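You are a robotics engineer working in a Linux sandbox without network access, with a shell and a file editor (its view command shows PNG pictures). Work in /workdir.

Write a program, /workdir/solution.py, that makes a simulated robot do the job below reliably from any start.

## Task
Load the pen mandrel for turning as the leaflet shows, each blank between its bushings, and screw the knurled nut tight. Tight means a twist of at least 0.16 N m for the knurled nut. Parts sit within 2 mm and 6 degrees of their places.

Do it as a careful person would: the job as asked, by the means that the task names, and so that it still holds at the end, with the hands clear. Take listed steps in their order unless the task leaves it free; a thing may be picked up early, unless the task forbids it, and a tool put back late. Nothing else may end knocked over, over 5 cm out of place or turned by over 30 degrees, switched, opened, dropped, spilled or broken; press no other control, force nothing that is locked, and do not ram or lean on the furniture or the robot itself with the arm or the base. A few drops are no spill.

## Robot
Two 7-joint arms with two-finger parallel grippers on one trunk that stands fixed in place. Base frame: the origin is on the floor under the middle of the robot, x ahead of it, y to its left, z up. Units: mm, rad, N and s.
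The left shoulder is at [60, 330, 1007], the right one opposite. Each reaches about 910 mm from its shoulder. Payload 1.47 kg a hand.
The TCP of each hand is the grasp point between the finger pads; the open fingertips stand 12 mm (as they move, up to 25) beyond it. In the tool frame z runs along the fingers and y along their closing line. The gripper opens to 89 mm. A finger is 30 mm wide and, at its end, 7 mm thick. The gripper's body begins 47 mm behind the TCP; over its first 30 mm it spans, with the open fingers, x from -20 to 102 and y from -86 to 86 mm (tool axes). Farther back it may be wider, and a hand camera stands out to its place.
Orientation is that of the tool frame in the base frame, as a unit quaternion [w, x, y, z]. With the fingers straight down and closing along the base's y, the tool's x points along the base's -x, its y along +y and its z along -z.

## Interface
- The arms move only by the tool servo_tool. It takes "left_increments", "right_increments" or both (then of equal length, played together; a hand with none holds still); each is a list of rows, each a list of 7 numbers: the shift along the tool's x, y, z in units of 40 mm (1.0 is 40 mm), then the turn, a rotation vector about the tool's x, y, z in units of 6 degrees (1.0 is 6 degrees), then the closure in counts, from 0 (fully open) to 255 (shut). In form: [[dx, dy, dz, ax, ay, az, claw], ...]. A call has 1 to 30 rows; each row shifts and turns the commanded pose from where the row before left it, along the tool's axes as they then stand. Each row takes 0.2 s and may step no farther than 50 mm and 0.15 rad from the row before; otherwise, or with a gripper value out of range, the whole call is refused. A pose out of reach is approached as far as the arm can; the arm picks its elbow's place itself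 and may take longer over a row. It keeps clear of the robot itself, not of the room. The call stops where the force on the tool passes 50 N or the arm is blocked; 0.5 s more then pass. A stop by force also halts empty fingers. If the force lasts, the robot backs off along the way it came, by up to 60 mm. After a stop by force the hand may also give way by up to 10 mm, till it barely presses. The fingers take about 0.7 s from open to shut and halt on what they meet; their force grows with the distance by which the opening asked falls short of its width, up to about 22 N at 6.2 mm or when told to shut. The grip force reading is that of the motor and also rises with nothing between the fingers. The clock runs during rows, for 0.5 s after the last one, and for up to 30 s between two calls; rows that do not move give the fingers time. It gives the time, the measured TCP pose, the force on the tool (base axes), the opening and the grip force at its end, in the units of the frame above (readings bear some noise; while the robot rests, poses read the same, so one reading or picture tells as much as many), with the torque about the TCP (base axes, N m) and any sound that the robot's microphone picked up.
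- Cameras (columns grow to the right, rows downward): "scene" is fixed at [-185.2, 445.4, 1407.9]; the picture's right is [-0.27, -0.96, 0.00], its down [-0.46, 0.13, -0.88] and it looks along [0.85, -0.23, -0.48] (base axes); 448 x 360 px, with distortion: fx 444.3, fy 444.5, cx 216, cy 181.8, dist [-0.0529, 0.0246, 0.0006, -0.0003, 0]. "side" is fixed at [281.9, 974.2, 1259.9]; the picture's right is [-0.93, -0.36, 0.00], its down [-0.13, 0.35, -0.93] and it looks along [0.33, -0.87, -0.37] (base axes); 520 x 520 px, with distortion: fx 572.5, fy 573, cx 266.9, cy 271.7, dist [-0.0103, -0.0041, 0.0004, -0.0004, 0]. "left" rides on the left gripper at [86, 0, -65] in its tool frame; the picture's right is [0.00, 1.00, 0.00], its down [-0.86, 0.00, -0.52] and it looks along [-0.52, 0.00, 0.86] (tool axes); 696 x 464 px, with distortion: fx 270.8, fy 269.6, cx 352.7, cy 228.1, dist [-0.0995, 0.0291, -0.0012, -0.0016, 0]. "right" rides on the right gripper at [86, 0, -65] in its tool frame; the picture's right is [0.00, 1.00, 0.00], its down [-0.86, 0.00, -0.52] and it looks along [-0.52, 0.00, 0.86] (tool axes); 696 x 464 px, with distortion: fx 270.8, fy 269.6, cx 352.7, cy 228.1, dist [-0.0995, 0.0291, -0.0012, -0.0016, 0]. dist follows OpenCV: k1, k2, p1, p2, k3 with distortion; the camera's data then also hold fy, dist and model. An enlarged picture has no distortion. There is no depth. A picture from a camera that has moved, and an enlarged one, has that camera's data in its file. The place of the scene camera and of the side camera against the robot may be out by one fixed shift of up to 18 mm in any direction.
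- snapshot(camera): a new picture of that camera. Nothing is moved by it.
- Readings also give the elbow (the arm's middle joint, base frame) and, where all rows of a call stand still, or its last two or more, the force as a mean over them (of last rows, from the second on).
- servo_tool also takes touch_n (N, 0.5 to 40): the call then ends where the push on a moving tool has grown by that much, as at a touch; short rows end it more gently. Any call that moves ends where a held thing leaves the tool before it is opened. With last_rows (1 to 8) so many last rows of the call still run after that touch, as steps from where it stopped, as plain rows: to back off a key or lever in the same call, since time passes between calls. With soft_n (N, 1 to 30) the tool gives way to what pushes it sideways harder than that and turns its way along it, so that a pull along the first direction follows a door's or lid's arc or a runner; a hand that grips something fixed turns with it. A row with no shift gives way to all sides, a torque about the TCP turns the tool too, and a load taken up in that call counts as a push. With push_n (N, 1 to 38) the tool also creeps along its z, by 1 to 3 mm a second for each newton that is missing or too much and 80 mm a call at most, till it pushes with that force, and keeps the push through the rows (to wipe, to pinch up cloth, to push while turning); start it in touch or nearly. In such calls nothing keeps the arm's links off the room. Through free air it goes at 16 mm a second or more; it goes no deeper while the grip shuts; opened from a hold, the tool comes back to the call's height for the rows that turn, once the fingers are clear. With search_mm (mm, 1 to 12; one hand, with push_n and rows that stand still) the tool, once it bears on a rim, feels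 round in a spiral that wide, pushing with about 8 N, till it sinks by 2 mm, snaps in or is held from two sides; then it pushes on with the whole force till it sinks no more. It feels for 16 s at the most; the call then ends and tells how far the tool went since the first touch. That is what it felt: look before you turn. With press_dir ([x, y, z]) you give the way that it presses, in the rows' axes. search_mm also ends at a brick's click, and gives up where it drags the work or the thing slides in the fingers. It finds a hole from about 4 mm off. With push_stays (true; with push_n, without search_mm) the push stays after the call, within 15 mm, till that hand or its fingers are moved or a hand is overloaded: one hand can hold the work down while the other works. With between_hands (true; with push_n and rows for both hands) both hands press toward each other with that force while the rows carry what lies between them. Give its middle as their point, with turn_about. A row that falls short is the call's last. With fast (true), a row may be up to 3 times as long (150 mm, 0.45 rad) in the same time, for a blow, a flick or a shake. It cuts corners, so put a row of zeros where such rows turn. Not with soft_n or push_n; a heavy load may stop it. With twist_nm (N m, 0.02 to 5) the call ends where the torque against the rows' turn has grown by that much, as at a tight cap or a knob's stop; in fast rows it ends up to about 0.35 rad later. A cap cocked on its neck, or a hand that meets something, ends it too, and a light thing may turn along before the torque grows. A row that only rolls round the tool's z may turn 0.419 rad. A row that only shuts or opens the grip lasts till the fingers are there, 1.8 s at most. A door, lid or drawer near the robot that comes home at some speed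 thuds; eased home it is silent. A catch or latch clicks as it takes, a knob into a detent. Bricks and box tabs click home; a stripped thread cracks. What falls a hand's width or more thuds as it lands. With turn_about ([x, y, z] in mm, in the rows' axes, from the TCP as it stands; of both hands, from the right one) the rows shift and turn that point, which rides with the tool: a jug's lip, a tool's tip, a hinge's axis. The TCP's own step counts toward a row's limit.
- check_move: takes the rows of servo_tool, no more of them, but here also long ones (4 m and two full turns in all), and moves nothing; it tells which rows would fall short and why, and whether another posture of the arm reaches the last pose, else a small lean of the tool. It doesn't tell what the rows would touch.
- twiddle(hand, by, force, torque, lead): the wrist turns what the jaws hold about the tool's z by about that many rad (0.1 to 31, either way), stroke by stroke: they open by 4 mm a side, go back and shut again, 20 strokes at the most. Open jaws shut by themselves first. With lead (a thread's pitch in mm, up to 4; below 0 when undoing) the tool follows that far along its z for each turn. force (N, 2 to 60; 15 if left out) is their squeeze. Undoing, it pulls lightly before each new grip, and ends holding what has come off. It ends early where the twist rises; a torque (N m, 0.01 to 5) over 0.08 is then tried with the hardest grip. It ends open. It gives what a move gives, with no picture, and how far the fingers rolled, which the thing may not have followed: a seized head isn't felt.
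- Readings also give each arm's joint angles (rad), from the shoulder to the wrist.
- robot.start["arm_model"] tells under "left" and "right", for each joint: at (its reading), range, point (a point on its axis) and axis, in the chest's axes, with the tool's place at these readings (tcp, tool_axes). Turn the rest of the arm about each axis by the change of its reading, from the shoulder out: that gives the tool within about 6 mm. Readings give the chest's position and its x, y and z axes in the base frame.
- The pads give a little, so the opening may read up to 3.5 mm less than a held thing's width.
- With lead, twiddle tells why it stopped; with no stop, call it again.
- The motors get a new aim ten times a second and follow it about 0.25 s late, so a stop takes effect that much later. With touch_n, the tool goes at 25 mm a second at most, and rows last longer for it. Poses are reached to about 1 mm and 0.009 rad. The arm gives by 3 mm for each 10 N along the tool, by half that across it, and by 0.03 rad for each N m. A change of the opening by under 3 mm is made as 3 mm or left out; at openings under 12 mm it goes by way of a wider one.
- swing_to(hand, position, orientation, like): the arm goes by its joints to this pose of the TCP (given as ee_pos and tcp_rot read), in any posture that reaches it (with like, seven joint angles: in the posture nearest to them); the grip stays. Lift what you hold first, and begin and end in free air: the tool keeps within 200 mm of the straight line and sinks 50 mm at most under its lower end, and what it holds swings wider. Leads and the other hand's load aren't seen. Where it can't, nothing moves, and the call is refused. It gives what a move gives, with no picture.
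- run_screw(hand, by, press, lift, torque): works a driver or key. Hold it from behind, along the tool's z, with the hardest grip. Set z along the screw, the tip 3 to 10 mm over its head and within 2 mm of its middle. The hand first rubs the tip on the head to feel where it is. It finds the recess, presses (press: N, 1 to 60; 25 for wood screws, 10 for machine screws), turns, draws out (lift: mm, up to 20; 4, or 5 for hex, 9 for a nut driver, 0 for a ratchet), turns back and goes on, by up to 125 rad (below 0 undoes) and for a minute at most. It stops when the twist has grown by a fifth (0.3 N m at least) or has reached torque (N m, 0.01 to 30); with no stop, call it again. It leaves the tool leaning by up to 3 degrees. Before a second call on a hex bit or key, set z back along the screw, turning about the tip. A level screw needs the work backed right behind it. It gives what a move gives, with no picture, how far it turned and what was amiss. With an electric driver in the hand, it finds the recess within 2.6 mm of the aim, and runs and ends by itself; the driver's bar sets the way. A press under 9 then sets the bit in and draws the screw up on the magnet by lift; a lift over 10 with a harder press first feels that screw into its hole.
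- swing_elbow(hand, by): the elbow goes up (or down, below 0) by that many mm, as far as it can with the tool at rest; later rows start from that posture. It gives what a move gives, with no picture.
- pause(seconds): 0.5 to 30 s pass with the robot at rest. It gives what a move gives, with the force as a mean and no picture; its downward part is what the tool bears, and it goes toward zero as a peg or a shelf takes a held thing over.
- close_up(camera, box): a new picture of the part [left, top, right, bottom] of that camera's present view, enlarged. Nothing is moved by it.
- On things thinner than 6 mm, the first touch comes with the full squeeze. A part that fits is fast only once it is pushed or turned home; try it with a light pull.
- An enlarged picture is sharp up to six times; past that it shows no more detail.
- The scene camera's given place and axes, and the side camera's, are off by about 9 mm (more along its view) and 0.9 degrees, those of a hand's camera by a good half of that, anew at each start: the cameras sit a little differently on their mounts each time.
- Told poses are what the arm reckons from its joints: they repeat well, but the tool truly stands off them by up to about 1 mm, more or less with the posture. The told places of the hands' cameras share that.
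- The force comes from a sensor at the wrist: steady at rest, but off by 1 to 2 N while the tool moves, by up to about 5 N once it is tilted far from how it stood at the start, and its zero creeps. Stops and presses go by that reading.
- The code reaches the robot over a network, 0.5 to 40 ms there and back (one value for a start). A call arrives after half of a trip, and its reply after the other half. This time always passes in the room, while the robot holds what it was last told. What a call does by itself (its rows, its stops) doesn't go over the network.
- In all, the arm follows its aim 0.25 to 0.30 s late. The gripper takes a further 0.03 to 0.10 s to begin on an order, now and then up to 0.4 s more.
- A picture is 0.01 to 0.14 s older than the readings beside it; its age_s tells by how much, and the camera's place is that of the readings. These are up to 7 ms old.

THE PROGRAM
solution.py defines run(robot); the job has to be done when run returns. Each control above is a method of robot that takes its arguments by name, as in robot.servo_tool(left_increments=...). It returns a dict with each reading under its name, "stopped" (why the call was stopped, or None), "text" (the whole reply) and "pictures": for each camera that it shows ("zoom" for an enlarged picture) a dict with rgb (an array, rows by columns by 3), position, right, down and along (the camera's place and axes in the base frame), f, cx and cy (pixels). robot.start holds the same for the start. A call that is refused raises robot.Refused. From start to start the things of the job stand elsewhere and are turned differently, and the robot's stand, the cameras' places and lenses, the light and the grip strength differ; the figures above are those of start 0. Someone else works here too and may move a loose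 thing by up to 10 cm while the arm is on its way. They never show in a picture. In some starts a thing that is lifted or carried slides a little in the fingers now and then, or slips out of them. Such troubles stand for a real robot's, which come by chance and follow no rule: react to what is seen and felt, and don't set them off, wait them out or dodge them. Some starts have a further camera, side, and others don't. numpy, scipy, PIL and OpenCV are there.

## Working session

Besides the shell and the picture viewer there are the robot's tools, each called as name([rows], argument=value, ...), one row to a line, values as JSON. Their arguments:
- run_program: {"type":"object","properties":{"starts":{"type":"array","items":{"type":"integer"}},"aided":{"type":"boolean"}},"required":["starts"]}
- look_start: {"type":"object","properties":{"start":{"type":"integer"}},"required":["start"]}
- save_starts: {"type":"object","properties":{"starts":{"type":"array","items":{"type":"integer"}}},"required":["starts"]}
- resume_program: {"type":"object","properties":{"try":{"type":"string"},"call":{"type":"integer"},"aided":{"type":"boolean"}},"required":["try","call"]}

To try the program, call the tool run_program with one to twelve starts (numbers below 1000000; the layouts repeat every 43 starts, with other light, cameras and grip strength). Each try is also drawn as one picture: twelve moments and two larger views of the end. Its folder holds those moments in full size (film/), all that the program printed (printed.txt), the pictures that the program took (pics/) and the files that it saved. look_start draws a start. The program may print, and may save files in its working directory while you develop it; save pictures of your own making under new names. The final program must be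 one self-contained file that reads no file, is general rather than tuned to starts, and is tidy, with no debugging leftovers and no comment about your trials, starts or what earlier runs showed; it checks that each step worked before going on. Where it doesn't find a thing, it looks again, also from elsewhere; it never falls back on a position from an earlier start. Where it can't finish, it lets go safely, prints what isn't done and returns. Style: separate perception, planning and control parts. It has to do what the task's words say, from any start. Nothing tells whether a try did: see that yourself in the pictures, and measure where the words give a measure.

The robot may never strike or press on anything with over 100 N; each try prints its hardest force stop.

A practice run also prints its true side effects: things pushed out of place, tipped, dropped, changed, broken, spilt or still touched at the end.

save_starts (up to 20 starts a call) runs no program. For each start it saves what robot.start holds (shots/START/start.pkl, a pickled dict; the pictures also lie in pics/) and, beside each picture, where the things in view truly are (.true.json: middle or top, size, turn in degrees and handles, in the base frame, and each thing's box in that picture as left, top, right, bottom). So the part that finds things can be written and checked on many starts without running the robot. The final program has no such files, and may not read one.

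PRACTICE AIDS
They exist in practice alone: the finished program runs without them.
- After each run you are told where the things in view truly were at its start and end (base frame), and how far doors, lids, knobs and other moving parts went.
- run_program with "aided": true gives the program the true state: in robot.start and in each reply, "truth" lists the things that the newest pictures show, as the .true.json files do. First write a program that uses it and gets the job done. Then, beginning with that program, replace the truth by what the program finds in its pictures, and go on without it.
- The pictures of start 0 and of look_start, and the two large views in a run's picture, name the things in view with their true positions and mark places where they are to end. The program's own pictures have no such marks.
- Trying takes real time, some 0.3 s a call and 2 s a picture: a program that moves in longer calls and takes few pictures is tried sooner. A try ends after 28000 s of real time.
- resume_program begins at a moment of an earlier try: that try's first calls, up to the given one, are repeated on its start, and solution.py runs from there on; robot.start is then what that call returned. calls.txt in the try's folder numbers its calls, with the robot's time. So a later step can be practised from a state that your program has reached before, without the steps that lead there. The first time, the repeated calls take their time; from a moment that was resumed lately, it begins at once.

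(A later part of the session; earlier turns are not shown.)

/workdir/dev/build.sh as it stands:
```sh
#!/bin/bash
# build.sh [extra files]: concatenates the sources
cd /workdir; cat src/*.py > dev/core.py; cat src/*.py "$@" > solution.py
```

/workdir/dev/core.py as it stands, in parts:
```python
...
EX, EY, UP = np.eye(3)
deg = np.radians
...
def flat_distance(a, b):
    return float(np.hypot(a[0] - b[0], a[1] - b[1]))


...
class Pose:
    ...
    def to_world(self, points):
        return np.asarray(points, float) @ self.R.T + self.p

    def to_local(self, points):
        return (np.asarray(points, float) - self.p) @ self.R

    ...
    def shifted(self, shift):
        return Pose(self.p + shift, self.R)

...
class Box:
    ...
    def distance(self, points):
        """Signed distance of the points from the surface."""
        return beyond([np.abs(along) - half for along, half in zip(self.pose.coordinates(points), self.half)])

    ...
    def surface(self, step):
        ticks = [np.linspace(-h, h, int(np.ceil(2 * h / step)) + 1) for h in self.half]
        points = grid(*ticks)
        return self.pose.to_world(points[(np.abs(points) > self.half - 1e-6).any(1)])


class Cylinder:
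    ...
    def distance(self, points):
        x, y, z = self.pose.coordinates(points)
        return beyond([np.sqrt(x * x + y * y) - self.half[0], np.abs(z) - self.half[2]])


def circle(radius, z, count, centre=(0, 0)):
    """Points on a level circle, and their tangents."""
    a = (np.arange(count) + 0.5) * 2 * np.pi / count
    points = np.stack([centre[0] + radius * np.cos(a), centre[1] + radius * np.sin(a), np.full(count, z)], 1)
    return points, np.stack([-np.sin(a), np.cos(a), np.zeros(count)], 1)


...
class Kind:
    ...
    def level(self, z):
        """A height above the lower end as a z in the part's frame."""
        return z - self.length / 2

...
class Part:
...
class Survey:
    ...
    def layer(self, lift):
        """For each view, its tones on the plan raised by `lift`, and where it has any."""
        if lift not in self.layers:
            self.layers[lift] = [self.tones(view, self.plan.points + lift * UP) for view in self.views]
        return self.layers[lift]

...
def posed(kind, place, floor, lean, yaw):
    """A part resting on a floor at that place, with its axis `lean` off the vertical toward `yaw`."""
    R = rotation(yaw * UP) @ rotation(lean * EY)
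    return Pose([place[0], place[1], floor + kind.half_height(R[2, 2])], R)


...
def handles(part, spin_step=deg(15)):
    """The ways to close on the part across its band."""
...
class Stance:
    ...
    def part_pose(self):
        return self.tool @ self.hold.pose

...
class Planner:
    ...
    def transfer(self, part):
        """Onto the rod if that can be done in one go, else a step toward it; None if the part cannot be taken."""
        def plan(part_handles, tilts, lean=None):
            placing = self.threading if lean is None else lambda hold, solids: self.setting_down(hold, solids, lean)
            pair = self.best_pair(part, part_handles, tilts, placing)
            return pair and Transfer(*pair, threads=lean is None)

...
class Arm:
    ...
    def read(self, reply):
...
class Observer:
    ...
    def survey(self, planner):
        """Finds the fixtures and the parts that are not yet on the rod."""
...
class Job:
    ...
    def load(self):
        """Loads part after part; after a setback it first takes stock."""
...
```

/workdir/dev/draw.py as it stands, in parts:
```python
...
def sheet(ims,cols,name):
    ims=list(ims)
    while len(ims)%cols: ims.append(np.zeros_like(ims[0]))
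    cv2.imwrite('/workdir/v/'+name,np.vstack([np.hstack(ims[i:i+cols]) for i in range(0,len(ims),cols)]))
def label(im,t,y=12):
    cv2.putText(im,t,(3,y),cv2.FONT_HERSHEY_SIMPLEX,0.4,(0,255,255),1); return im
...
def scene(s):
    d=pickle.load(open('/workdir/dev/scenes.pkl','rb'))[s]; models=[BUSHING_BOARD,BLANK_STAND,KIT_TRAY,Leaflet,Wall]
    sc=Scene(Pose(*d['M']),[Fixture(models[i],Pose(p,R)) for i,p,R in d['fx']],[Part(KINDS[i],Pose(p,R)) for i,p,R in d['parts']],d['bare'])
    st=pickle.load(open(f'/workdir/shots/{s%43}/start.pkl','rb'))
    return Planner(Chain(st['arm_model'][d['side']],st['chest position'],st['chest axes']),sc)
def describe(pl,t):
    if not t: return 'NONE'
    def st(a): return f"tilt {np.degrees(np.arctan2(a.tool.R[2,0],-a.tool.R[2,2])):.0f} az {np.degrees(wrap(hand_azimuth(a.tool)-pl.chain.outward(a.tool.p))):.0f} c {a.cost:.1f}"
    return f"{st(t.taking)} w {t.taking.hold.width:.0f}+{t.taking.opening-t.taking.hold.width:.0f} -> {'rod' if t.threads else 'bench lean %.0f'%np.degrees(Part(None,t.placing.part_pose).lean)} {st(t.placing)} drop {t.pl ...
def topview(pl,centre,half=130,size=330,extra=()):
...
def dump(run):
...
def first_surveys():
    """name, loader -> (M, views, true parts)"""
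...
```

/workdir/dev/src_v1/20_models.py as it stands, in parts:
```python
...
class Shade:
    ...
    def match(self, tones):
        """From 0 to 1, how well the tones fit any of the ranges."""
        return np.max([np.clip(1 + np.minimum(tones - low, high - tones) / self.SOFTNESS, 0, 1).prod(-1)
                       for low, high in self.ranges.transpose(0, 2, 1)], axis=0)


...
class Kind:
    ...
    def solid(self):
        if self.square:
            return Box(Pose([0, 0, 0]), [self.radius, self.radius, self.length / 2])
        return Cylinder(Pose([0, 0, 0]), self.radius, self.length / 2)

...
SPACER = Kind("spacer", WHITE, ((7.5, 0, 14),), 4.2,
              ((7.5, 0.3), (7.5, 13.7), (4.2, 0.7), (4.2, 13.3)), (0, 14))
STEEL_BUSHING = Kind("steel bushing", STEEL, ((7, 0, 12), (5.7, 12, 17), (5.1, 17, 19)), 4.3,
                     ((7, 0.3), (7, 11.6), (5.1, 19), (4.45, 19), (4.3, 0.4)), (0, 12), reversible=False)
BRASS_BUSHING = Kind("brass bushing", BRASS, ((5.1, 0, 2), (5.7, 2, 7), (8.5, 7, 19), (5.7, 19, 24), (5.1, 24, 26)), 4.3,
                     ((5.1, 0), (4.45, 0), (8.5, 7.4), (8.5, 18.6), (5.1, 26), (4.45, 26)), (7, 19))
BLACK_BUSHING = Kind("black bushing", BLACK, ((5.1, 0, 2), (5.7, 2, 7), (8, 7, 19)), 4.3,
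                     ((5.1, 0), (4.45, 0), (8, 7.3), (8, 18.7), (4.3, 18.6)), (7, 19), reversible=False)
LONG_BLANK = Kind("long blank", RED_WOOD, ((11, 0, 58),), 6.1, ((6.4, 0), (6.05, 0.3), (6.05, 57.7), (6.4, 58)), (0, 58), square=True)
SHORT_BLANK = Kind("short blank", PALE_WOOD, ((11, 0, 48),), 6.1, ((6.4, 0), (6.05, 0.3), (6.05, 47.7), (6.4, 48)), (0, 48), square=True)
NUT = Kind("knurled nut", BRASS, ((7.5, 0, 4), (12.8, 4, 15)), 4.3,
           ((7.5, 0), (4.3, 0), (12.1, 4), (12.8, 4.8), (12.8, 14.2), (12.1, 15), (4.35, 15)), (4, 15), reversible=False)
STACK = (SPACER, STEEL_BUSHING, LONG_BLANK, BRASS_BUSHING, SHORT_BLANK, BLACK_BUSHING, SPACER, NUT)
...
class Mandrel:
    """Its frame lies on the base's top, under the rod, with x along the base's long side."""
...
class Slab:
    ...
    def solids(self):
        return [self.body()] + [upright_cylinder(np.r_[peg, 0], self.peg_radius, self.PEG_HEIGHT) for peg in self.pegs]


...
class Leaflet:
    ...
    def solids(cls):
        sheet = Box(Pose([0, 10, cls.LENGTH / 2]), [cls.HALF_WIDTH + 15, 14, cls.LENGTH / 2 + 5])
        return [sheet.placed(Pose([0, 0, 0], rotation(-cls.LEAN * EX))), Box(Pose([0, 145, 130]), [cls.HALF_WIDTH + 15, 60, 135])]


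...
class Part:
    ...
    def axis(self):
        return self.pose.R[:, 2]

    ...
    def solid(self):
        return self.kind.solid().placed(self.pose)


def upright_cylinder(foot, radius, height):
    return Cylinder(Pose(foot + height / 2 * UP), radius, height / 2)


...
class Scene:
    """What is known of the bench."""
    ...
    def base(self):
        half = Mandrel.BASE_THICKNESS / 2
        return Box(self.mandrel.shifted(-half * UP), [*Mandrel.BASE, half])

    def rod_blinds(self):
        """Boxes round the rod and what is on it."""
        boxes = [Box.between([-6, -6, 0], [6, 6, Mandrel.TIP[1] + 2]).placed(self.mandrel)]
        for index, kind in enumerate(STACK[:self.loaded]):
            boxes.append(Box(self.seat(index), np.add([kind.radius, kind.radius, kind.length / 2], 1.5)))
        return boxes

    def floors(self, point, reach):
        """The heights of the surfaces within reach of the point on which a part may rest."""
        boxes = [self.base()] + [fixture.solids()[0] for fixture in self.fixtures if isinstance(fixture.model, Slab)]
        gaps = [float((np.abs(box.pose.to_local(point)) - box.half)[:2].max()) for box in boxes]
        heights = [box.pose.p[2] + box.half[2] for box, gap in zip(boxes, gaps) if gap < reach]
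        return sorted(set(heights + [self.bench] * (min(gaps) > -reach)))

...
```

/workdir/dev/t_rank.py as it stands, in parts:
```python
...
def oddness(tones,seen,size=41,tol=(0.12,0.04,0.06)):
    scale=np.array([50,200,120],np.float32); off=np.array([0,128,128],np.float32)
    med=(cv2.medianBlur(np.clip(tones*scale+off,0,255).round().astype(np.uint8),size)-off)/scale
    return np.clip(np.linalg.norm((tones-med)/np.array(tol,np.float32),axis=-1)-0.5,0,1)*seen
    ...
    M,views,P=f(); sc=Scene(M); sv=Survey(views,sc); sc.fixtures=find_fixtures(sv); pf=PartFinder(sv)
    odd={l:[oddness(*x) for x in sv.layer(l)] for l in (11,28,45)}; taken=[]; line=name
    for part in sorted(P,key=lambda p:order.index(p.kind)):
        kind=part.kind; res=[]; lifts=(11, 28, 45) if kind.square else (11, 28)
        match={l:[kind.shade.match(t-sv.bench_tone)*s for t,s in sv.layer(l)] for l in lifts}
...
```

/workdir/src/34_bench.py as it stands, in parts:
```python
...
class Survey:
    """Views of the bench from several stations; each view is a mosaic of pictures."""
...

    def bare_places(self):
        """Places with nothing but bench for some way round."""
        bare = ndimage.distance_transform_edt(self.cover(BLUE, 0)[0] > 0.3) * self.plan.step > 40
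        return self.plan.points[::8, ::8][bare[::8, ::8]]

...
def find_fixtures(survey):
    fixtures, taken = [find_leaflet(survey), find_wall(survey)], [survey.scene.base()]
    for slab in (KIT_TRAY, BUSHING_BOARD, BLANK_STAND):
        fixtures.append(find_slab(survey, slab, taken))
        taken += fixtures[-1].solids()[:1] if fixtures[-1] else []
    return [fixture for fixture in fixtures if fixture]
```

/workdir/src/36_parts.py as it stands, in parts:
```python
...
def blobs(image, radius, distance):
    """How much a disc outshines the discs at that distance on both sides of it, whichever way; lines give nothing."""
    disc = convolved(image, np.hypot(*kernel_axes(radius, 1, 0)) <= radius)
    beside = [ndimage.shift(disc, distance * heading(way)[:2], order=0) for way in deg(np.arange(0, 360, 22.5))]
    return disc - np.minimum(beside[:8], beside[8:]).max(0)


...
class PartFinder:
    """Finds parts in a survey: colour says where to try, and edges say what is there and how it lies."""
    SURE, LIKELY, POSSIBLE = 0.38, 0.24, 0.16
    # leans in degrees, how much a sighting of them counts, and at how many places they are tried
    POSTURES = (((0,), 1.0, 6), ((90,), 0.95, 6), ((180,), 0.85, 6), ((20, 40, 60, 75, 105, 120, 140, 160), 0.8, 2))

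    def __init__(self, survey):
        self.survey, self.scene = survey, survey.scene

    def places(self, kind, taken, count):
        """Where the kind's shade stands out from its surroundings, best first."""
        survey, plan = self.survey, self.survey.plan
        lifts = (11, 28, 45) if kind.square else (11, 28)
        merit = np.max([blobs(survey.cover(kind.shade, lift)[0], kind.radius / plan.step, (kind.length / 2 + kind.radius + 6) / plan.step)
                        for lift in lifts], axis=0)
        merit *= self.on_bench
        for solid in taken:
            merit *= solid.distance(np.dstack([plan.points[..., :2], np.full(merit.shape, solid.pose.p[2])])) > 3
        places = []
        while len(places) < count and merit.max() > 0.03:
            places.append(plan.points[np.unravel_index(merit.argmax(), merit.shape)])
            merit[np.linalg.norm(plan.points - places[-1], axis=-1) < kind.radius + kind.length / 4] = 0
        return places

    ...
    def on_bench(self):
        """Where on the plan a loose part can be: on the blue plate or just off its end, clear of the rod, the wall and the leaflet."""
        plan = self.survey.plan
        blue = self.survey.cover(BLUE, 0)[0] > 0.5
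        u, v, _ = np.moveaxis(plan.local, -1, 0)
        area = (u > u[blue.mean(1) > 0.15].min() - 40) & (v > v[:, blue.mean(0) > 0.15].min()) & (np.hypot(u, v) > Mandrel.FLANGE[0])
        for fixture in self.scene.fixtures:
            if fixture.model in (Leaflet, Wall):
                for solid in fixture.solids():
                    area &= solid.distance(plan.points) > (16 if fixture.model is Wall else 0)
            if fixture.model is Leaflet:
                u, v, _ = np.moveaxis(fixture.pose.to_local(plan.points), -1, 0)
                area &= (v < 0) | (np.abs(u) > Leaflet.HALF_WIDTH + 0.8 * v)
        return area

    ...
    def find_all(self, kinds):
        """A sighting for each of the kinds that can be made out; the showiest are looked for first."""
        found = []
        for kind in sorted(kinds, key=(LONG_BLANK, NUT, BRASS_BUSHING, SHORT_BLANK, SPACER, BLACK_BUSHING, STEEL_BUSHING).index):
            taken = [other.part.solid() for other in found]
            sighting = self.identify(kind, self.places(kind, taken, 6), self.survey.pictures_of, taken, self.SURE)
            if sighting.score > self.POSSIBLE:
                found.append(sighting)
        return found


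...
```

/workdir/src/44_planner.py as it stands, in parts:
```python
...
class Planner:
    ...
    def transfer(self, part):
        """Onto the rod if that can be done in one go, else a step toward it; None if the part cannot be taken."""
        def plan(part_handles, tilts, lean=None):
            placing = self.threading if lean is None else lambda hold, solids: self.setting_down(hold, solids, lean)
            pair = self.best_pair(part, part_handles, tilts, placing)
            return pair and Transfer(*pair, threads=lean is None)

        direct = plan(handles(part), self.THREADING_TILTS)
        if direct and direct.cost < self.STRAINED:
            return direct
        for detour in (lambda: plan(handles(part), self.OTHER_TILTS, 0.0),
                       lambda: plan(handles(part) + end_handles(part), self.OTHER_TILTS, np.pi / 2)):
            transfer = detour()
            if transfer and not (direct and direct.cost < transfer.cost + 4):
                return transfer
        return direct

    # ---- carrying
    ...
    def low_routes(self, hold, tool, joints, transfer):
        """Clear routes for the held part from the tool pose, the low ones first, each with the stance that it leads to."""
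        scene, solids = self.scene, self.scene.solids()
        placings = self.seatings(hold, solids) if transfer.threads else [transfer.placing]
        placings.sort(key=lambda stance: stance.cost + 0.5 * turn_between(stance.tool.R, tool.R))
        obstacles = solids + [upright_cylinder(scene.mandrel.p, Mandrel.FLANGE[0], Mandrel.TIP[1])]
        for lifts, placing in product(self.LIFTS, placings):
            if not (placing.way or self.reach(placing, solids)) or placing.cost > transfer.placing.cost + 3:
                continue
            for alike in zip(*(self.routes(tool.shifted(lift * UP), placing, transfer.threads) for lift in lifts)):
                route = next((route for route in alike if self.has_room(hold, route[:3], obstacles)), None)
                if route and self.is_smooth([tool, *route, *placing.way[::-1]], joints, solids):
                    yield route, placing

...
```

View /workdir/v/a.png

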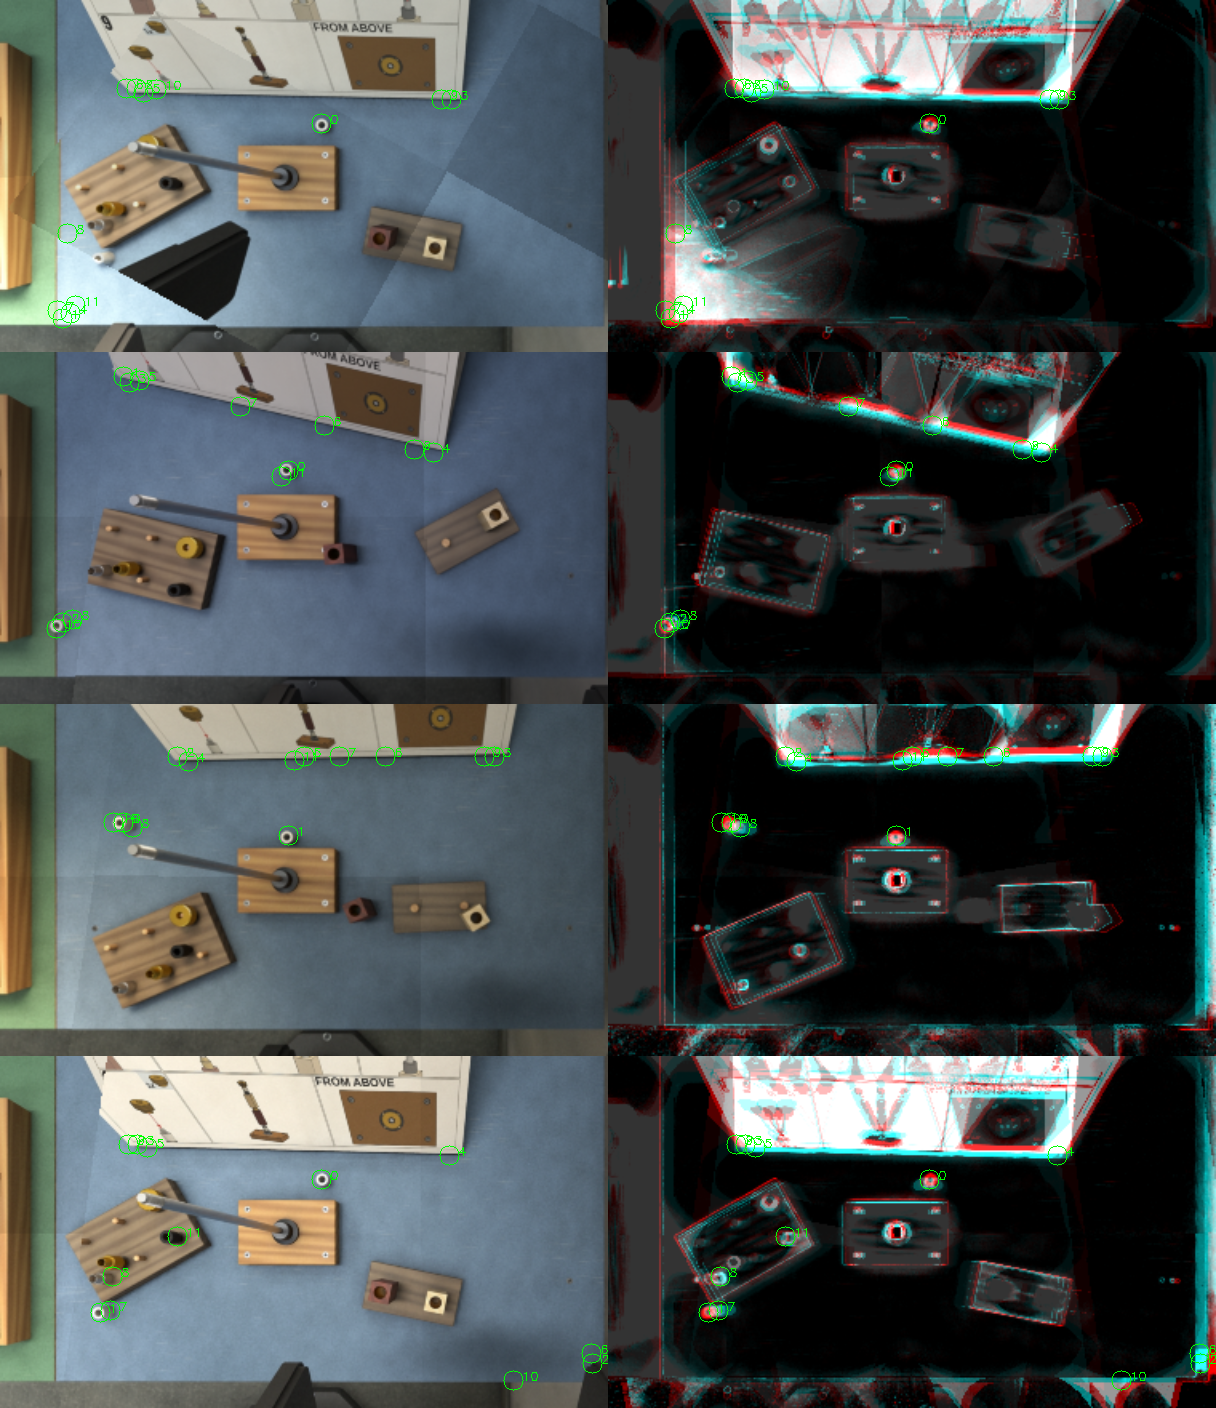

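```bash
cd /workdir && python3 - <<'E'
p='dev/t_rank.py'; s=open(p).read()
s=s.replace("off=np.array([0,128,128],np.float32)","off=np.float32(128)").replace("size=41","size=21")
s=s.replace("odd={l:[oddness(*x) for x in sv.layer(l)] for l in (11,28,45)}; taken=[]","odds={z:{l:[oddness(t-sv.bench_tone,s,z) for t,s in sv.layer(l)] for l in (11,28,45)} for z in (19,41)}; taken=[]")
s=s.replace("        kind=part.kind; res=[];","        kind=part.kind; odd=odds[41 if kind.square else 19]; res=[];")
open(p,'w').write(s)
E
cat > dev/rank.sh <<'E'
cd /workdir/dev; (python3 t_rank.py 0 > /tmp/r0 2>&1 &  python3 t_rank.py 1 > /tmp/r1 2>&1; wait); cat /tmp/r0 /tmp/r1 | grep 'Error\|line'; python3 - <<'X'
import pickle,numpy as np
R={**pickle.load(open('/tmp/rank0.pkl','rb')),**pickle.load(open('/tmp/rank1.pkl','rb'))}
for k in sorted({k[1] for k in R}):
    a=np.array([v for kk,v in R.items() if kk[1]==k]); print(k,'mean rank',a[:,:,0].mean(0).round(2),'max',a[:,:,0].max(0),'5% margin',np.percentile(a[:,:,1]/a[:,:,2],5,axis=0).round(2),'min merit',a[:,:,1].min(0).round(2))
print([(k[0],k[1],[r[0] for r in v]) for k,v in R.items() if max(r[0] for r in v[1:])>3])
X
E
bash dev/rank.sh
```

```text
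black bushing mean rank [0.18 0.09 0.04 0.18] max [3. 2. 1. 4.] 5% margin [0.91 0.97 1.01 0.92] min merit [0.38 0.38 0.43 0.43]
brass bushing mean rank [0.31 0.2  0.07 0.09] max [2. 2. 1. 1.] 5% margin [0.76 0.87 0.95 0.99] min merit [0.52 0.52 0.59 0.62]
knurled nut mean rank [0.16 0.09 0.11 0.07] max [2. 1. 2. 1.] 5% margin [0.89 0.98 0.98 1.  ] min merit [0.4  0.4  0.44 0.49]
long blank mean rank [0.   0.   0.   0.02] max [0. 0. 0. 1.] 5% margin [4.06 4.06 3.16 1.65] min merit [0.86 0.86 0.75 0.62]
short blank mean rank [0.   0.   0.   0.02] max [0. 0. 0. 1.] 5% margin [1.81 2.   1.64 1.29] min merit [0.72 0.72 0.69 0.59]
spacer mean rank [0.88 0.29 0.21 0.12] max [12.  8.  9.  8.] 5% margin [0.74 0.91 0.98 1.04] min merit [0.   0.36 0.36 0.43]
steel bushing mean rank [2.27 1.18 1.24 1.47] max [ 6.  7.  9. 12.] 5% margin [0.58 0.75 0.73 0.72] min merit [0.48 0.52 0.45 0.  ]
[('104', 'black bushing', [0, 0, 0, 4]), ('106', 'spacer', [2, 5, 0, 0]), ('122', 'spacer', [6, 8, 9, 8]), ('122', 'steel bushing', [4, 6, 6, 4]), ('032_start176', 'steel bushing', [3, 1, 2, 4]), ('032_start186', 'steel bushing', [3, 6, 5, 3]), ('035_start177', 'steel bushing', [2, 0, 1, 6]), ('036_start306', 'steel bushing', [6, 4, 9, 12]), ('108', 'spacer', [5, 7, 6, 0]), ('108', 'steel bushing', [3, 5, 7, 5]), ('91', 'steel bushing', [2, 3, 3, 4]), ('032_start213', 'steel bushing', [5, 7, 5, 3])]
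```

```bash
cd /workdir && python3 - <<'E'
p='src/34_bench.py'; s=open(p).read()
s=s.replace('''    def bare_places(self):''','''    def highlights(self, shade, lift, size):
        """Like the share that `cover` gives, but of what differs from its surroundings that many mm across."""
        total, count = 0, 0
        for tones, seen in self.layer(lift):
            tones = tones - self.bench_tone
            coarse = np.clip(128 + tones * [50, 200, 120], 0, 255).round().astype(np.uint8)
            around = (cv2.medianBlur(coarse, int(size / self.plan.step) | 1) - 128.0) / [50, 200, 120]
            odd = np.clip(np.linalg.norm((tones - around) / [0.12, 0.04, 0.06], axis=-1) - 0.5, 0, 1)
            total, count = total + odd * (0.1 + 0.9 * shade.match(tones)) * seen, count + seen
        return total / np.maximum(count, 1)

    def bare_places(self):''')
open(p,'w').write(s)
p='src/36_parts.py'; s=open(p).read()
a=s.index('        survey, plan = self.survey, self.survey.plan\n        lifts'); b=s.index('        for solid in taken:\n            merit *=')
s=s[:a]+'''        plan = self.survey.plan
        tops = [solid.distance(plan.points + 8 * UP) < 8 for solid in self.scene.platforms()]
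        weights = {11: 1, 28: 1, 45: 1} if kind.square else {11: 1, 28: np.where(np.any(tops, axis=0), 1, 0.5)}
        sizes = np.array([kind.radius, kind.length / 2 + kind.radius + 6]) / plan.step
        merit = self.on_bench * np.max([weight * blobs(self.survey.highlights(kind.shade, lift, 80 if kind.square else 38), *sizes)
                                        for lift, weight in weights.items()], axis=0)
'''+s[b:]
open(p,'w').write(s)
p='src/20_models.py'; s=open(p).read()
s=s.replace('''    def floors(self, point, reach):
        """The heights of the surfaces within reach of the point on which a part may rest."""
        boxes = [self.base()] + [fixture.solids()[0] for fixture in self.fixtures if isinstance(fixture.model, Slab)]
''','''    def platforms(self):
        """The boxes on whose tops a part may rest."""
        return [self.base()] + [fixture.solids()[0] for fixture in self.fixtures if isinstance(fixture.model, Slab)]

    def floors(self, point, reach):
        """The heights of the surfaces within reach of the point on which a part may rest."""
        boxes = self.platforms()
''')
open(p,'w').write(s)
E
dev/build.sh dev/spy.py; cat > dev/t_rank.py <<'E'
from draw import *
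F=first_surveys()[int(sys.argv[1])::2]; R={}
order=(LONG_BLANK, NUT, BRASS_BUSHING, SHORT_BLANK, SPACER, BLACK_BUSHING, STEEL_BUSHING)
for name,f in F:
    M,views,P=f(); sc=Scene(M); sv=Survey(views,sc); sc.fixtures=find_fixtures(sv); pf=PartFinder(sv)
    for part in sorted(P,key=lambda p:order.index(p.kind)):
        kind=part.kind
        pl=pf.places(kind,[p.solid() for p in P if p is not part and (p.kind is kind or order.index(p.kind)<order.index(kind))],16)
        d=[np.abs((p-part.pose.p)[:2]).max() for p in pl]; r=next((i for i,x in enumerate(d) if x<kind.length/4+3.5),16)
        R[name,kind.name,tuple(part.pose.p)]=[(r,1,1)]*2
pickle.dump(R,open(f'/tmp/rank{sys.argv[1]}.pkl','wb'))
E
bash dev/rank.sh
```

```text
black bushing mean rank [0.02 0.02] max [1 1] 5% margin [1. 1.] min merit [1 1]
brass bushing mean rank [0.16 0.16] max [1 1] 5% margin [1. 1.] min merit [1 1]
knurled nut mean rank [0.07 0.07] max [1 1] 5% margin [1. 1.] min merit [1 1]
long blank mean rank [0. 0.] max [0 0] 5% margin [1. 1.] min merit [1 1]
short blank mean rank [0. 0.] max [0 0] 5% margin [1. 1.] min merit [1 1]
spacer mean rank [0.11 0.11] max [6 6] 5% margin [1. 1.] min merit [1 1]
steel bushing mean rank [0.31 0.31] max [4 4] 5% margin [1. 1.] min merit [1 1]
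[('122', 'spacer', [6, 6]), ('108', 'steel bushing', [4, 4])]
```

```bash
cd /workdir && python3 - <<'E'
p='src/20_models.py'; s=open(p).read()
s=s.replace('''    def rod_blinds(self):''','''    def column(self):
        """The room that the rod takes up, with all that goes on it."""
        return upright_cylinder(self.mandrel.p, Mandrel.FLANGE[0], Mandrel.TIP[1])

    def rod_blinds(self):''')
open(p,'w').write(s)
p='src/44_planner.py'; s=open(p).read()
s=s.replace("obstacles = solids + [upright_cylinder(scene.mandrel.p, Mandrel.FLANGE[0], Mandrel.TIP[1])]","obstacles = solids + [scene.column()]")
open(p,'w').write(s)
p='src/36_parts.py'; s=open(p).read()
s=s.replace(" & (np.hypot(u, v) > Mandrel.FLANGE[0])\n","\n").replace("clear of the rod, the wall and the leaflet","clear of the wall and the leaflet")
s=s.replace("taken = [other.part.solid() for other in found]","taken = [other.part.solid() for other in found] + [self.scene.column()]")
s=s.replace("self.places(kind, taken, 6)","self.places(kind, taken, 10)")
s=s.replace("POSTURES = (((0,), 1.0, 6), ((90,), 0.95, 6), ((180,), 0.85, 6), ((20, 40, 60, 75, 105, 120, 140, 160), 0.8, 2))","POSTURES = (((0,), 1.0, 10), ((90,), 0.95, 8), ((180,), 0.85, 8), ((20, 40, 60, 75, 105, 120, 140, 160), 0.8, 3))")
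open(p,'w').write(s)
E
dev/build.sh dev/spy.py; cat > dev/t_parts.py <<'E'
from draw import *
import time
PartFinder.POSSIBLE=0.0
for s,f in first_surveys()[int(sys.argv[1])::2]:
    M,views,P=f(); sc=Scene(M); sv=Survey(views,sc); sc.fixtures=find_fixtures(sv); t0=time.time()
    pf=PartFinder(sv); F=pf.find_all(STACK); out=''
    for f in F:
        c=[p for p in P if p.kind is f.part.kind]
        p=min(c,key=lambda p:np.linalg.norm(p.pose.p-f.part.pose.p)); e=np.linalg.norm(p.pose.p-f.part.pose.p)
        a=p.axis@f.part.axis; a=np.degrees(np.arccos(min(1,abs(a) if p.kind.reversible or abs(p.axis[2])<.9 else a)))
        if abs(p.axis[2])<.9: a=abs(np.degrees(np.arccos(abs(p.axis[2]))-np.arccos(abs(f.part.axis[2]))))
        flag=e>6 or a>8
        if flag or f.score<.33: out+=f' |{p.kind.name[:9]} {f.score:.2f}'+(f' **{e:.0f}mm {a:.0f}d' if flag else '')
    if out or len(F)<8 or len(sc.fixtures)<5: print(f'{s} {time.time()-t0:4.1f}s n={len(F)} fix={len(sc.fixtures)}',out,flush=True)
E
cd dev;  time (python3 t_parts.py 0 > /tmp/r0 2>&1 &  python3 t_parts.py 1 > /tmp/r1 2>&1; wait); cat /tmp/r0 /tmp/r1
```

```text
036_start302 13.5s n=8 fix=5  |black bus 0.32
129 26.7s n=8 fix=5  |long blan 0.31
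real	5m3.760s
user	8m11.240s
sys	0m2.168s
```

```bash
cd /workdir && grep -n "brass" runs/036_start310/log.txt | cut -c1-330 | head -20; cat dev/t_plan.py | head -40; python3 -c "
import pickle; d=pickle.load(open('dev/scenes.pkl','rb')); print(list(d))"
```

```text
2:[ 33    35s] find_all long blank [ 638. -380.  774.] 0deg 0.47; knurled nut [ 638. -117.  752.] 0deg 0.55; brass bushing [604. -47. 757.] 0deg 0.38; short blank [ 645. -421.  769.] 0deg 0.48; spacer [ 727. -129.  737.] 0deg 0.39; spacer [ 598. -262.  737.] 0deg 0.48; black bushing [579. -78. 754.] 0deg 0.55; steel bushing [615
10:[ 74    92s] find_all long blank [ 638. -381.  774.] 0deg 0.46; knurled nut [ 637. -117.  752.] 0deg 0.52; brass bushing [604. -46. 758.] 0deg 0.38; short blank [ 645. -421.  769.] 0deg 0.47; spacer [ 598. -261.  737.] 0deg 0.60; spacer [ 523. -499.  737.] 90deg 0.44; black bushing [579. -78. 754.] 0deg 0.53; steel bushing [6
36:[154   226s] transfer brass bushing: tilt 62 az 33 c 0.5 way 1 w 17+16 -> rod tilt 62 az -12 c 0.1 way 1 drop 0
40:[168   249s] TROUBLE in carry : the brass bushing slipped out of the fingers
41:[171   257s] on_rod brass bushing [13.9  0.2] err [ 50.2   35.89 115.73] true tilt 90
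42:[192   267s] find_all knurled nut [ 637. -116.  752.] 0deg 0.51; brass bushing [ 637. -236.  738.] 90deg 0.22; short blank [ 645. -421.  769.] 0deg 0.54; spacer [ 524. -499.  737.] 90deg 0.47; black bushing [579. -77. 754.] 0deg 0.51
43:[197   287s] identify brass bushing 0.27 [ 636.07 -236.85  738.2 ] lean 90 err [-0.93 -0.85  0.2 ] true tilt 90
44:[197   287s] transfer brass bushing NONE
45:[197   287s] TROUBLE in fetch : the brass bushing cannot be taken where it lies
46:[199   292s] on_rod brass bushing [13.9   0.19] err [ 50.2   35.89 115.73] true tilt 90
47:[215   300s] find_all knurled nut [ 638. -117.  752.] 0deg 0.55; brass bushing [ 637. -236.  738.] 90deg 0.21; short blank [ 645. -421.  769.] 0deg 0.54; spacer [ 523. -498.  737.] 90deg 0.40; black bushing [579. -78. 754.] 0deg 0.53
48:[220   316s] identify brass bushing 0.25 [ 636.14 -236.89  737.81] lean 90 err [-0.86 -0.89 -0.19] true tilt 90
49:[220   316s] transfer brass bushing NONE
50:[220   316s] TROUBLE in fetch : the brass bushing cannot be taken where it lies
51:[222   322s] on_rod brass bushing [13.6  0.2] err [ 50.2   35.89 115.73] true tilt 90
import sys,time; sys.path.insert(0,'/workdir/dev')
from draw import *
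verbose='-v' in sys.argv
for s in ([int(a) for a in sys.argv[1:] if a!='-v'] or surveys()):
    pl=scene(s); sc=pl.scene; out=f'{s}'; t0=time.time()
    for i,k in enumerate(STACK):
        sc.loaded=i
        for n in range(4):
            part=min([p for p in sc.parts if p.kind is k],key=lambda p:flat_distance(p.pose.p,sc.mandrel.p))
            t=pl.transfer(part)
            if verbose or not t or not t.threads or t.cost>8: print('   ',s,k.name,describe(pl,t))
            if not t or t.threads: break
            part.pose=t.placing.part_pose.shifted(-t.placing.drop*UP)
        out+=f' {t.cost:.1f}/{t.placing.drop}' if t else ' NONE'
        sc.parts.remove(part)
    print(out,f'{time.time()-t0:.0f}s',flush=True)
[87, 89, 100, 101, 104, 108, 109, 129, 90, 91, 92, 94, 97, 98, 106, 107, 113, 117, 122, 123, 124, 125, 126, 127, 128, 130]
```

```bash
cd /workdir && cat > dev/t_drop.py <<'E'
from draw import *
import time
def body(kind): 
    if kind.square: return kind.solid().surface(3.0)
    return np.vstack([circle(r,kind.level(z),16)[0] for r,a,b in kind.barrels for z in (a,b)])
def case(n):
    rng=np.random.default_rng(n); S=[87,89,100,101,104,108,109,129,90,91,92,94,97,98,106,107,113,117,122,123,124,125,126,127,128,130]
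    s=S[rng.integers(len(S))]; pl=scene(s); sc=pl.scene; sc.loaded=i=int(rng.integers(8)); kind=STACK[i]
    for k in STACK[:i+1]:
        last=min([p for p in sc.parts if p.kind is k],key=lambda p:flat_distance(p.pose.p,sc.mandrel.p)); sc.parts.remove(last)
    solids=sc.solids()[1:]; pts=body(kind)
    def gap(pose): w=pose.to_world(pts); return min(so.distance(w+.3*UP).min() for so in solids)
    while True:
        u=rng.random(); p=last.pose.p*u+sc.mandrel.p*(1-u)+rng.normal(0,45,3)
        lean=deg(rng.choice([90,90,90,90,0,180] if kind is not NUT else [0,180,180,90])); 
        fl=sc.floors(p,0.01)[-1]; pose=posed(kind,p,fl,lean,rng.uniform(0,6.28))
        if gap(pose)<0 or sc.mandrel.to_local(p)[1]<-180: continue
        how='free'
        if abs(lean-np.pi/2)<.01 and not kind.square and fl==sc.bench and rng.random()<.7:
            d=np.cross(pose.R[:,2],UP)*rng.choice([-1,1])
            for k in range(250):
                if gap(pose.shifted(d))<0: how='contact'; break
                pose=pose.shifted(d)
                if sc.mandrel.to_local(pose.p)[1]<-180 or sc.mandrel.to_local(pose.p)[0]<-330: break
            if how=='contact': pose=pose.shifted(-d*rng.choice([0,0,2,5]))
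        break
    part=Part(kind,pose); sc.parts.append(part)
    return s,pl,part,f'{kind.name} lean {np.degrees(lean):.0f} floor {fl-sc.bench:.0f} {how} gap {gap(pose):.0f} at {sc.mandrel.to_local(pose.p)[:2].round()} dist {flat_distance(pose.p,pl.chain.shoulder):.0f}'
if __name__=='__main__':
    for n in (range(int(sys.argv[1]),int(sys.argv[2]),2) if sys.argv[1]!='-' else map(int,sys.argv[2:])):
        s,pl,part,txt=case(n); t0=time.time(); steps=[]
        for k in range(5):
            t=pl.transfer(part); steps.append(describe(pl,t))
            if not t or t.threads: break
            part.pose=t.placing.part_pose.shifted(-t.placing.drop*UP)
        print(n,'OK' if t and t.threads else 'FAIL',len(steps),s,txt,f'{time.time()-t0:.0f}s','||'.join(steps),flush=True)
E
cd dev;  time (python3 t_drop.py 0 240 > /tmp/r0 2>&1 &  python3 t_drop.py 1 240 > /tmp/r1 2>&1; wait); cat /tmp/r0 /tmp/r1 | grep -v ' OK ' | cut -c1-200; cat /tmp/r0 /tmp/r1 | awk '{print $2,$3}' | sort | uniq -c
```

```text
4 FAIL 1 122 knurled nut lean 180 floor 0 free gap 9 at [-26.  61.] dist 631 5s NONE
30 FAIL 1 100 steel bushing lean 180 floor 18 free gap 0 at [-51.  33.] dist 591 7s NONE
32 FAIL 1 126 steel bushing lean 180 floor 0 free gap 32 at [-75. -76.] dist 573 3s NONE
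56 FAIL 1 91 black bushing lean 90 floor 0 free gap 53 at [275.  55.] dist 855 5s NONE
70 FAIL 1 113 brass bushing lean 90 floor 0 contact gap 0 at [-117.   -9.] dist 515 1s NONE
84 FAIL 1 117 black bushing lean 90 floor 0 contact gap 1 at [-237. -102.] dist 371 0s NONE
102 FAIL 1 94 steel bushing lean 90 floor 0 contact gap 2 at [-100.  150.] dist 657 0s NONE
118 FAIL 1 92 knurled nut lean 0 floor 18 free gap 0 at [-22.  12.] dist 648 8s NONE
148 FAIL 1 100 black bushing lean 90 floor 0 contact gap 1 at [-5. 50.] dist 635 1s NONE
152 FAIL 1 117 steel bushing lean 180 floor 0 free gap 12 at [-90. -38.] dist 512 19s NONE
166 FAIL 1 128 black bushing lean 90 floor 18 free gap 0 at [ 0. 34.] dist 667 3s NONE
176 FAIL 1 108 knurled nut lean 180 floor 0 free gap 3 at [-87. -36.] dist 619 3s NONE
194 FAIL 1 128 spacer lean 90 floor 0 contact gap 2 at [-140.  139.] dist 799 1s NONE
15 FAIL 1 128 black bushing lean 180 floor 0 free gap 39 at [ -42. -177.] dist 468 3s NONE
43 FAIL 1 98 black bushing lean 180 floor 0 free gap 4 at [  5. -52.] dist 574 5s NONE
57 FAIL 1 89 black bushing lean 90 floor 0 free gap 11 at [-41.  62.] dist 621 1s NONE
101 FAIL 1 90 knurled nut lean 180 floor 0 free gap 4 at [-79.  54.] dist 715 2s NONE
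113 FAIL 1 129 spacer lean 90 floor 0 contact gap 0 at [ 14. -50.] dist 581 0s NONE
131 FAIL 1 97 black bushing lean 180 floor 0 free gap 21 at [-96. -54.] dist 497 10s NONE
141 FAIL 1 92 black bushing lean 180 floor 15 free gap 0 at [-76. -42.] dist 605 16s NONE
185 FAIL 1 129 steel bushing lean 180 floor 0 free gap 31 at [-99.  13.] dist 545 11s NONE
213 FAIL 1 104 black bushing lean 180 floor 18 free gap 0 at [ 28. -24.] dist 609 9s NONE
237 FAIL 1 124 brass bushing lean 0 floor 0 free gap 3 at [ 1. 51.] dist 684 5s NONE
     23 FAIL 1
    165 OK 1
     47 OK 2
      3 OK 3
      2 OK 5
real	4m34.279s
user	6m54.533s
sys	0m2.358s
```

```bash
cd /workdir && python3 - <<'E'
p='src/44_planner.py'; s=open(p).read()
s=s.replace("""            if transfer and not (direct and direct.cost < transfer.cost + 4):
                return transfer
        return direct
""","""            if transfer and not (direct and direct.cost < transfer.cost + 4):
                return transfer
        return direct or (part.lean > deg(135) and plan(handles(part), self.OTHER_TILTS, np.pi)) or None
""")
open(p,'w').write(s)
E
dev/build.sh dev/spy.py; cd dev;  time (python3 t_drop.py - 4 30 32 56 70 84 102 118 148 152 166 176  > /tmp/r0 2>&1 &  python3 t_drop.py - 194 15 43 57 101 113 131 141 185 213 237 > /tmp/r1 2>&1; wait); cat /tmp/r0 /tmp/r1 | cut -c1-330
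cat > t7.py <<'E'
from t_drop import *
ims=[]
for n in map(int,sys.argv[1:]):
    s,pl,part,txt=case(n); ims.append(label(topview(pl,part.pose.p,110,260,[part.solid()]),f'{n} {part.kind.name} {np.degrees(part.lean):.0f} L{pl.scene.loaded}'))
    ims[-1]=255-ims[-1]
sheet(ims,5,'a.png')
E
python3 t7.py 56 70 84 102 118 148 166 194 15 57 113 237 32 185 131
```

```text
4 OK 3 122 knurled nut lean 180 floor 0 free gap 9 at [-26.  61.] dist 631 13s tilt 0 az 30 c 4.5 w 26+16 -> bench lean 180 tilt 0 az -14 c 0.3 drop 0||tilt 62 az 1 c 1.2 w 26+16 -> bench lean 90 tilt -28 az 135 c 6.0 drop 5||tilt -10 az -43 c 0.6 w 26+16 -> rod tilt 80 az -14 c 0.1 drop 0
30 FAIL 5 100 steel bushing lean 180 floor 18 free gap 0 at [-51.  33.] dist 591 31s tilt 25 az 3 c 0.2 w 14+16 -> bench lean 180 tilt 25 az -14 c 0.3 drop 0||tilt 12 az 1 c 0.0 w 14+16 -> bench lean 180 tilt 12 az -14 c 0.3 drop 0||tilt 12 az 1 c 0.0 w 14+16 -> bench lean 180 tilt 12 az -14 c 0.3 drop 0||tilt 12 az 1 c 0.0 w 14
32 FAIL 5 126 steel bushing lean 180 floor 0 free gap 32 at [-75. -76.] dist 573 21s tilt 25 az -0 c 0.1 w 14+16 -> bench lean 180 tilt 25 az 12 c 0.3 drop 0||tilt 12 az -3 c 0.1 w 14+16 -> bench lean 180 tilt 12 az 11 c 0.3 drop 0||tilt 12 az -3 c 0.1 w 14+16 -> bench lean 180 tilt 12 az 11 c 0.3 drop 0||tilt 12 az -3 c 0.1 w 1
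56 FAIL 1 91 black bushing lean 90 floor 0 free gap 53 at [275.  55.] dist 855 6s NONE
70 FAIL 1 113 brass bushing lean 90 floor 0 contact gap 0 at [-117.   -9.] dist 515 2s NONE
84 FAIL 1 117 black bushing lean 90 floor 0 contact gap 1 at [-237. -102.] dist 371 1s NONE
102 FAIL 1 94 steel bushing lean 90 floor 0 contact gap 2 at [-100.  150.] dist 657 1s NONE
118 FAIL 1 92 knurled nut lean 0 floor 18 free gap 0 at [-22.  12.] dist 648 16s NONE
148 FAIL 1 100 black bushing lean 90 floor 0 contact gap 1 at [-5. 50.] dist 635 1s NONE
152 FAIL 5 117 steel bushing lean 180 floor 0 free gap 12 at [-90. -38.] dist 512 38s tilt 25 az -19 c 0.3 w 14+16 -> bench lean 180 tilt 25 az 13 c 0.3 drop 0||tilt 12 az -2 c 0.1 w 14+16 -> bench lean 180 tilt 12 az 13 c 0.3 drop 0||tilt 12 az -2 c 0.1 w 14+16 -> bench lean 180 tilt 12 az 13 c 0.3 drop 0||tilt 12 az -2 c 0.1 w
166 FAIL 1 128 black bushing lean 90 floor 18 free gap 0 at [ 0. 34.] dist 667 3s NONE
176 OK 4 108 knurled nut lean 180 floor 0 free gap 3 at [-87. -36.] dist 619 9s tilt 12 az 9 c 7.0 w 26+5 -> bench lean 180 tilt 12 az -7 c 0.2 drop 0||tilt 62 az -7 c 1.3 w 26+16 -> bench lean 90 tilt -28 az 142 c 6.0 drop 5||tilt 15 az -37 c 0.5 w 26+16 -> bench lean 90 tilt 15 az -7 c 0.2 drop 0||tilt -0 az -7 c 0.1 w 26+16 -
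194 FAIL 1 128 spacer lean 90 floor 0 contact gap 2 at [-140.  139.] dist 799 2s NONE
15 FAIL 5 128 black bushing lean 180 floor 0 free gap 39 at [ -42. -177.] dist 468 17s tilt 12 az 3 c 0.1 w 16+16 -> bench lean 180 tilt 12 az 12 c 0.3 drop 0||tilt 12 az -3 c 0.1 w 16+16 -> bench lean 180 tilt 12 az 12 c 0.3 drop 0||tilt 12 az -3 c 0.1 w 16+16 -> bench lean 180 tilt 12 az 12 c 0.3 drop 0||tilt 12 az -3 c 0.1 w 
43 FAIL 5 98 black bushing lean 180 floor 0 free gap 4 at [  5. -52.] dist 574 21s tilt 62 az 53 c 3.5 w 16+16 -> bench lean 180 tilt 62 az -77 c 1.9 drop 0||tilt 12 az -1 c 0.0 w 16+16 -> bench lean 180 tilt 12 az 14 c 0.3 drop 0||tilt 12 az -1 c 0.0 w 16+16 -> bench lean 180 tilt 12 az 14 c 0.3 drop 0||tilt 12 az -1 c 0.0 w 16
57 FAIL 1 89 black bushing lean 90 floor 0 free gap 11 at [-41.  62.] dist 621 1s NONE
101 FAIL 1 90 knurled nut lean 180 floor 0 free gap 4 at [-79.  54.] dist 715 3s NONE
113 FAIL 1 129 spacer lean 90 floor 0 contact gap 0 at [ 14. -50.] dist 581 1s NONE
131 FAIL 5 97 black bushing lean 180 floor 0 free gap 21 at [-96. -54.] dist 497 31s tilt 12 az 5 c 0.1 w 16+16 -> bench lean 180 tilt 12 az 7 c 0.2 drop 0||tilt 12 az 7 c 0.1 w 16+16 -> bench lean 180 tilt 12 az 7 c 0.2 drop 0||tilt 12 az 7 c 0.1 w 16+16 -> bench lean 180 tilt 12 az 7 c 0.2 drop 0||tilt 12 az 7 c 0.1 w 16+16 ->
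141 FAIL 5 92 black bushing lean 180 floor 15 free gap 0 at [-76. -42.] dist 605 39s tilt 12 az -101 c 1.1 w 16+16 -> bench lean 180 tilt 12 az -7 c 0.2 drop 0||tilt 12 az -7 c 0.1 w 16+16 -> bench lean 180 tilt 12 az -7 c 0.2 drop 0||tilt 12 az -7 c 0.1 w 16+16 -> bench lean 180 tilt 12 az -7 c 0.2 drop 0||tilt 12 az -7 c 0.1 w
185 FAIL 5 129 steel bushing lean 180 floor 0 free gap 31 at [-99.  13.] dist 545 25s tilt 12 az 3 c 0.1 w 14+16 -> bench lean 180 tilt 12 az -14 c 0.3 drop 0||tilt 12 az 1 c 0.0 w 14+16 -> bench lean 180 tilt 12 az -14 c 0.3 drop 0||tilt 12 az 1 c 0.0 w 14+16 -> bench lean 180 tilt 12 az -14 c 0.3 drop 0||tilt 12 az 1 c 0.0 w 1
213 FAIL 5 104 black bushing lean 180 floor 18 free gap 0 at [ 28. -24.] dist 609 29s tilt 62 az 70 c 1.6 w 16+16 -> bench lean 180 tilt 62 az 14 c 0.3 drop 0||tilt 12 az -1 c 0.0 w 16+16 -> bench lean 180 tilt 12 az 13 c 0.3 drop 0||tilt 12 az -1 c 0.0 w 16+16 -> bench lean 180 tilt 12 az 13 c 0.3 drop 0||tilt 12 az -1 c 0.0 w 
237 FAIL 1 124 brass bushing lean 0 floor 0 free gap 3 at [ 1. 51.] dist 684 5s NONE
real	2m55.382s
user	4m10.027s
sys	0m1.862s
```

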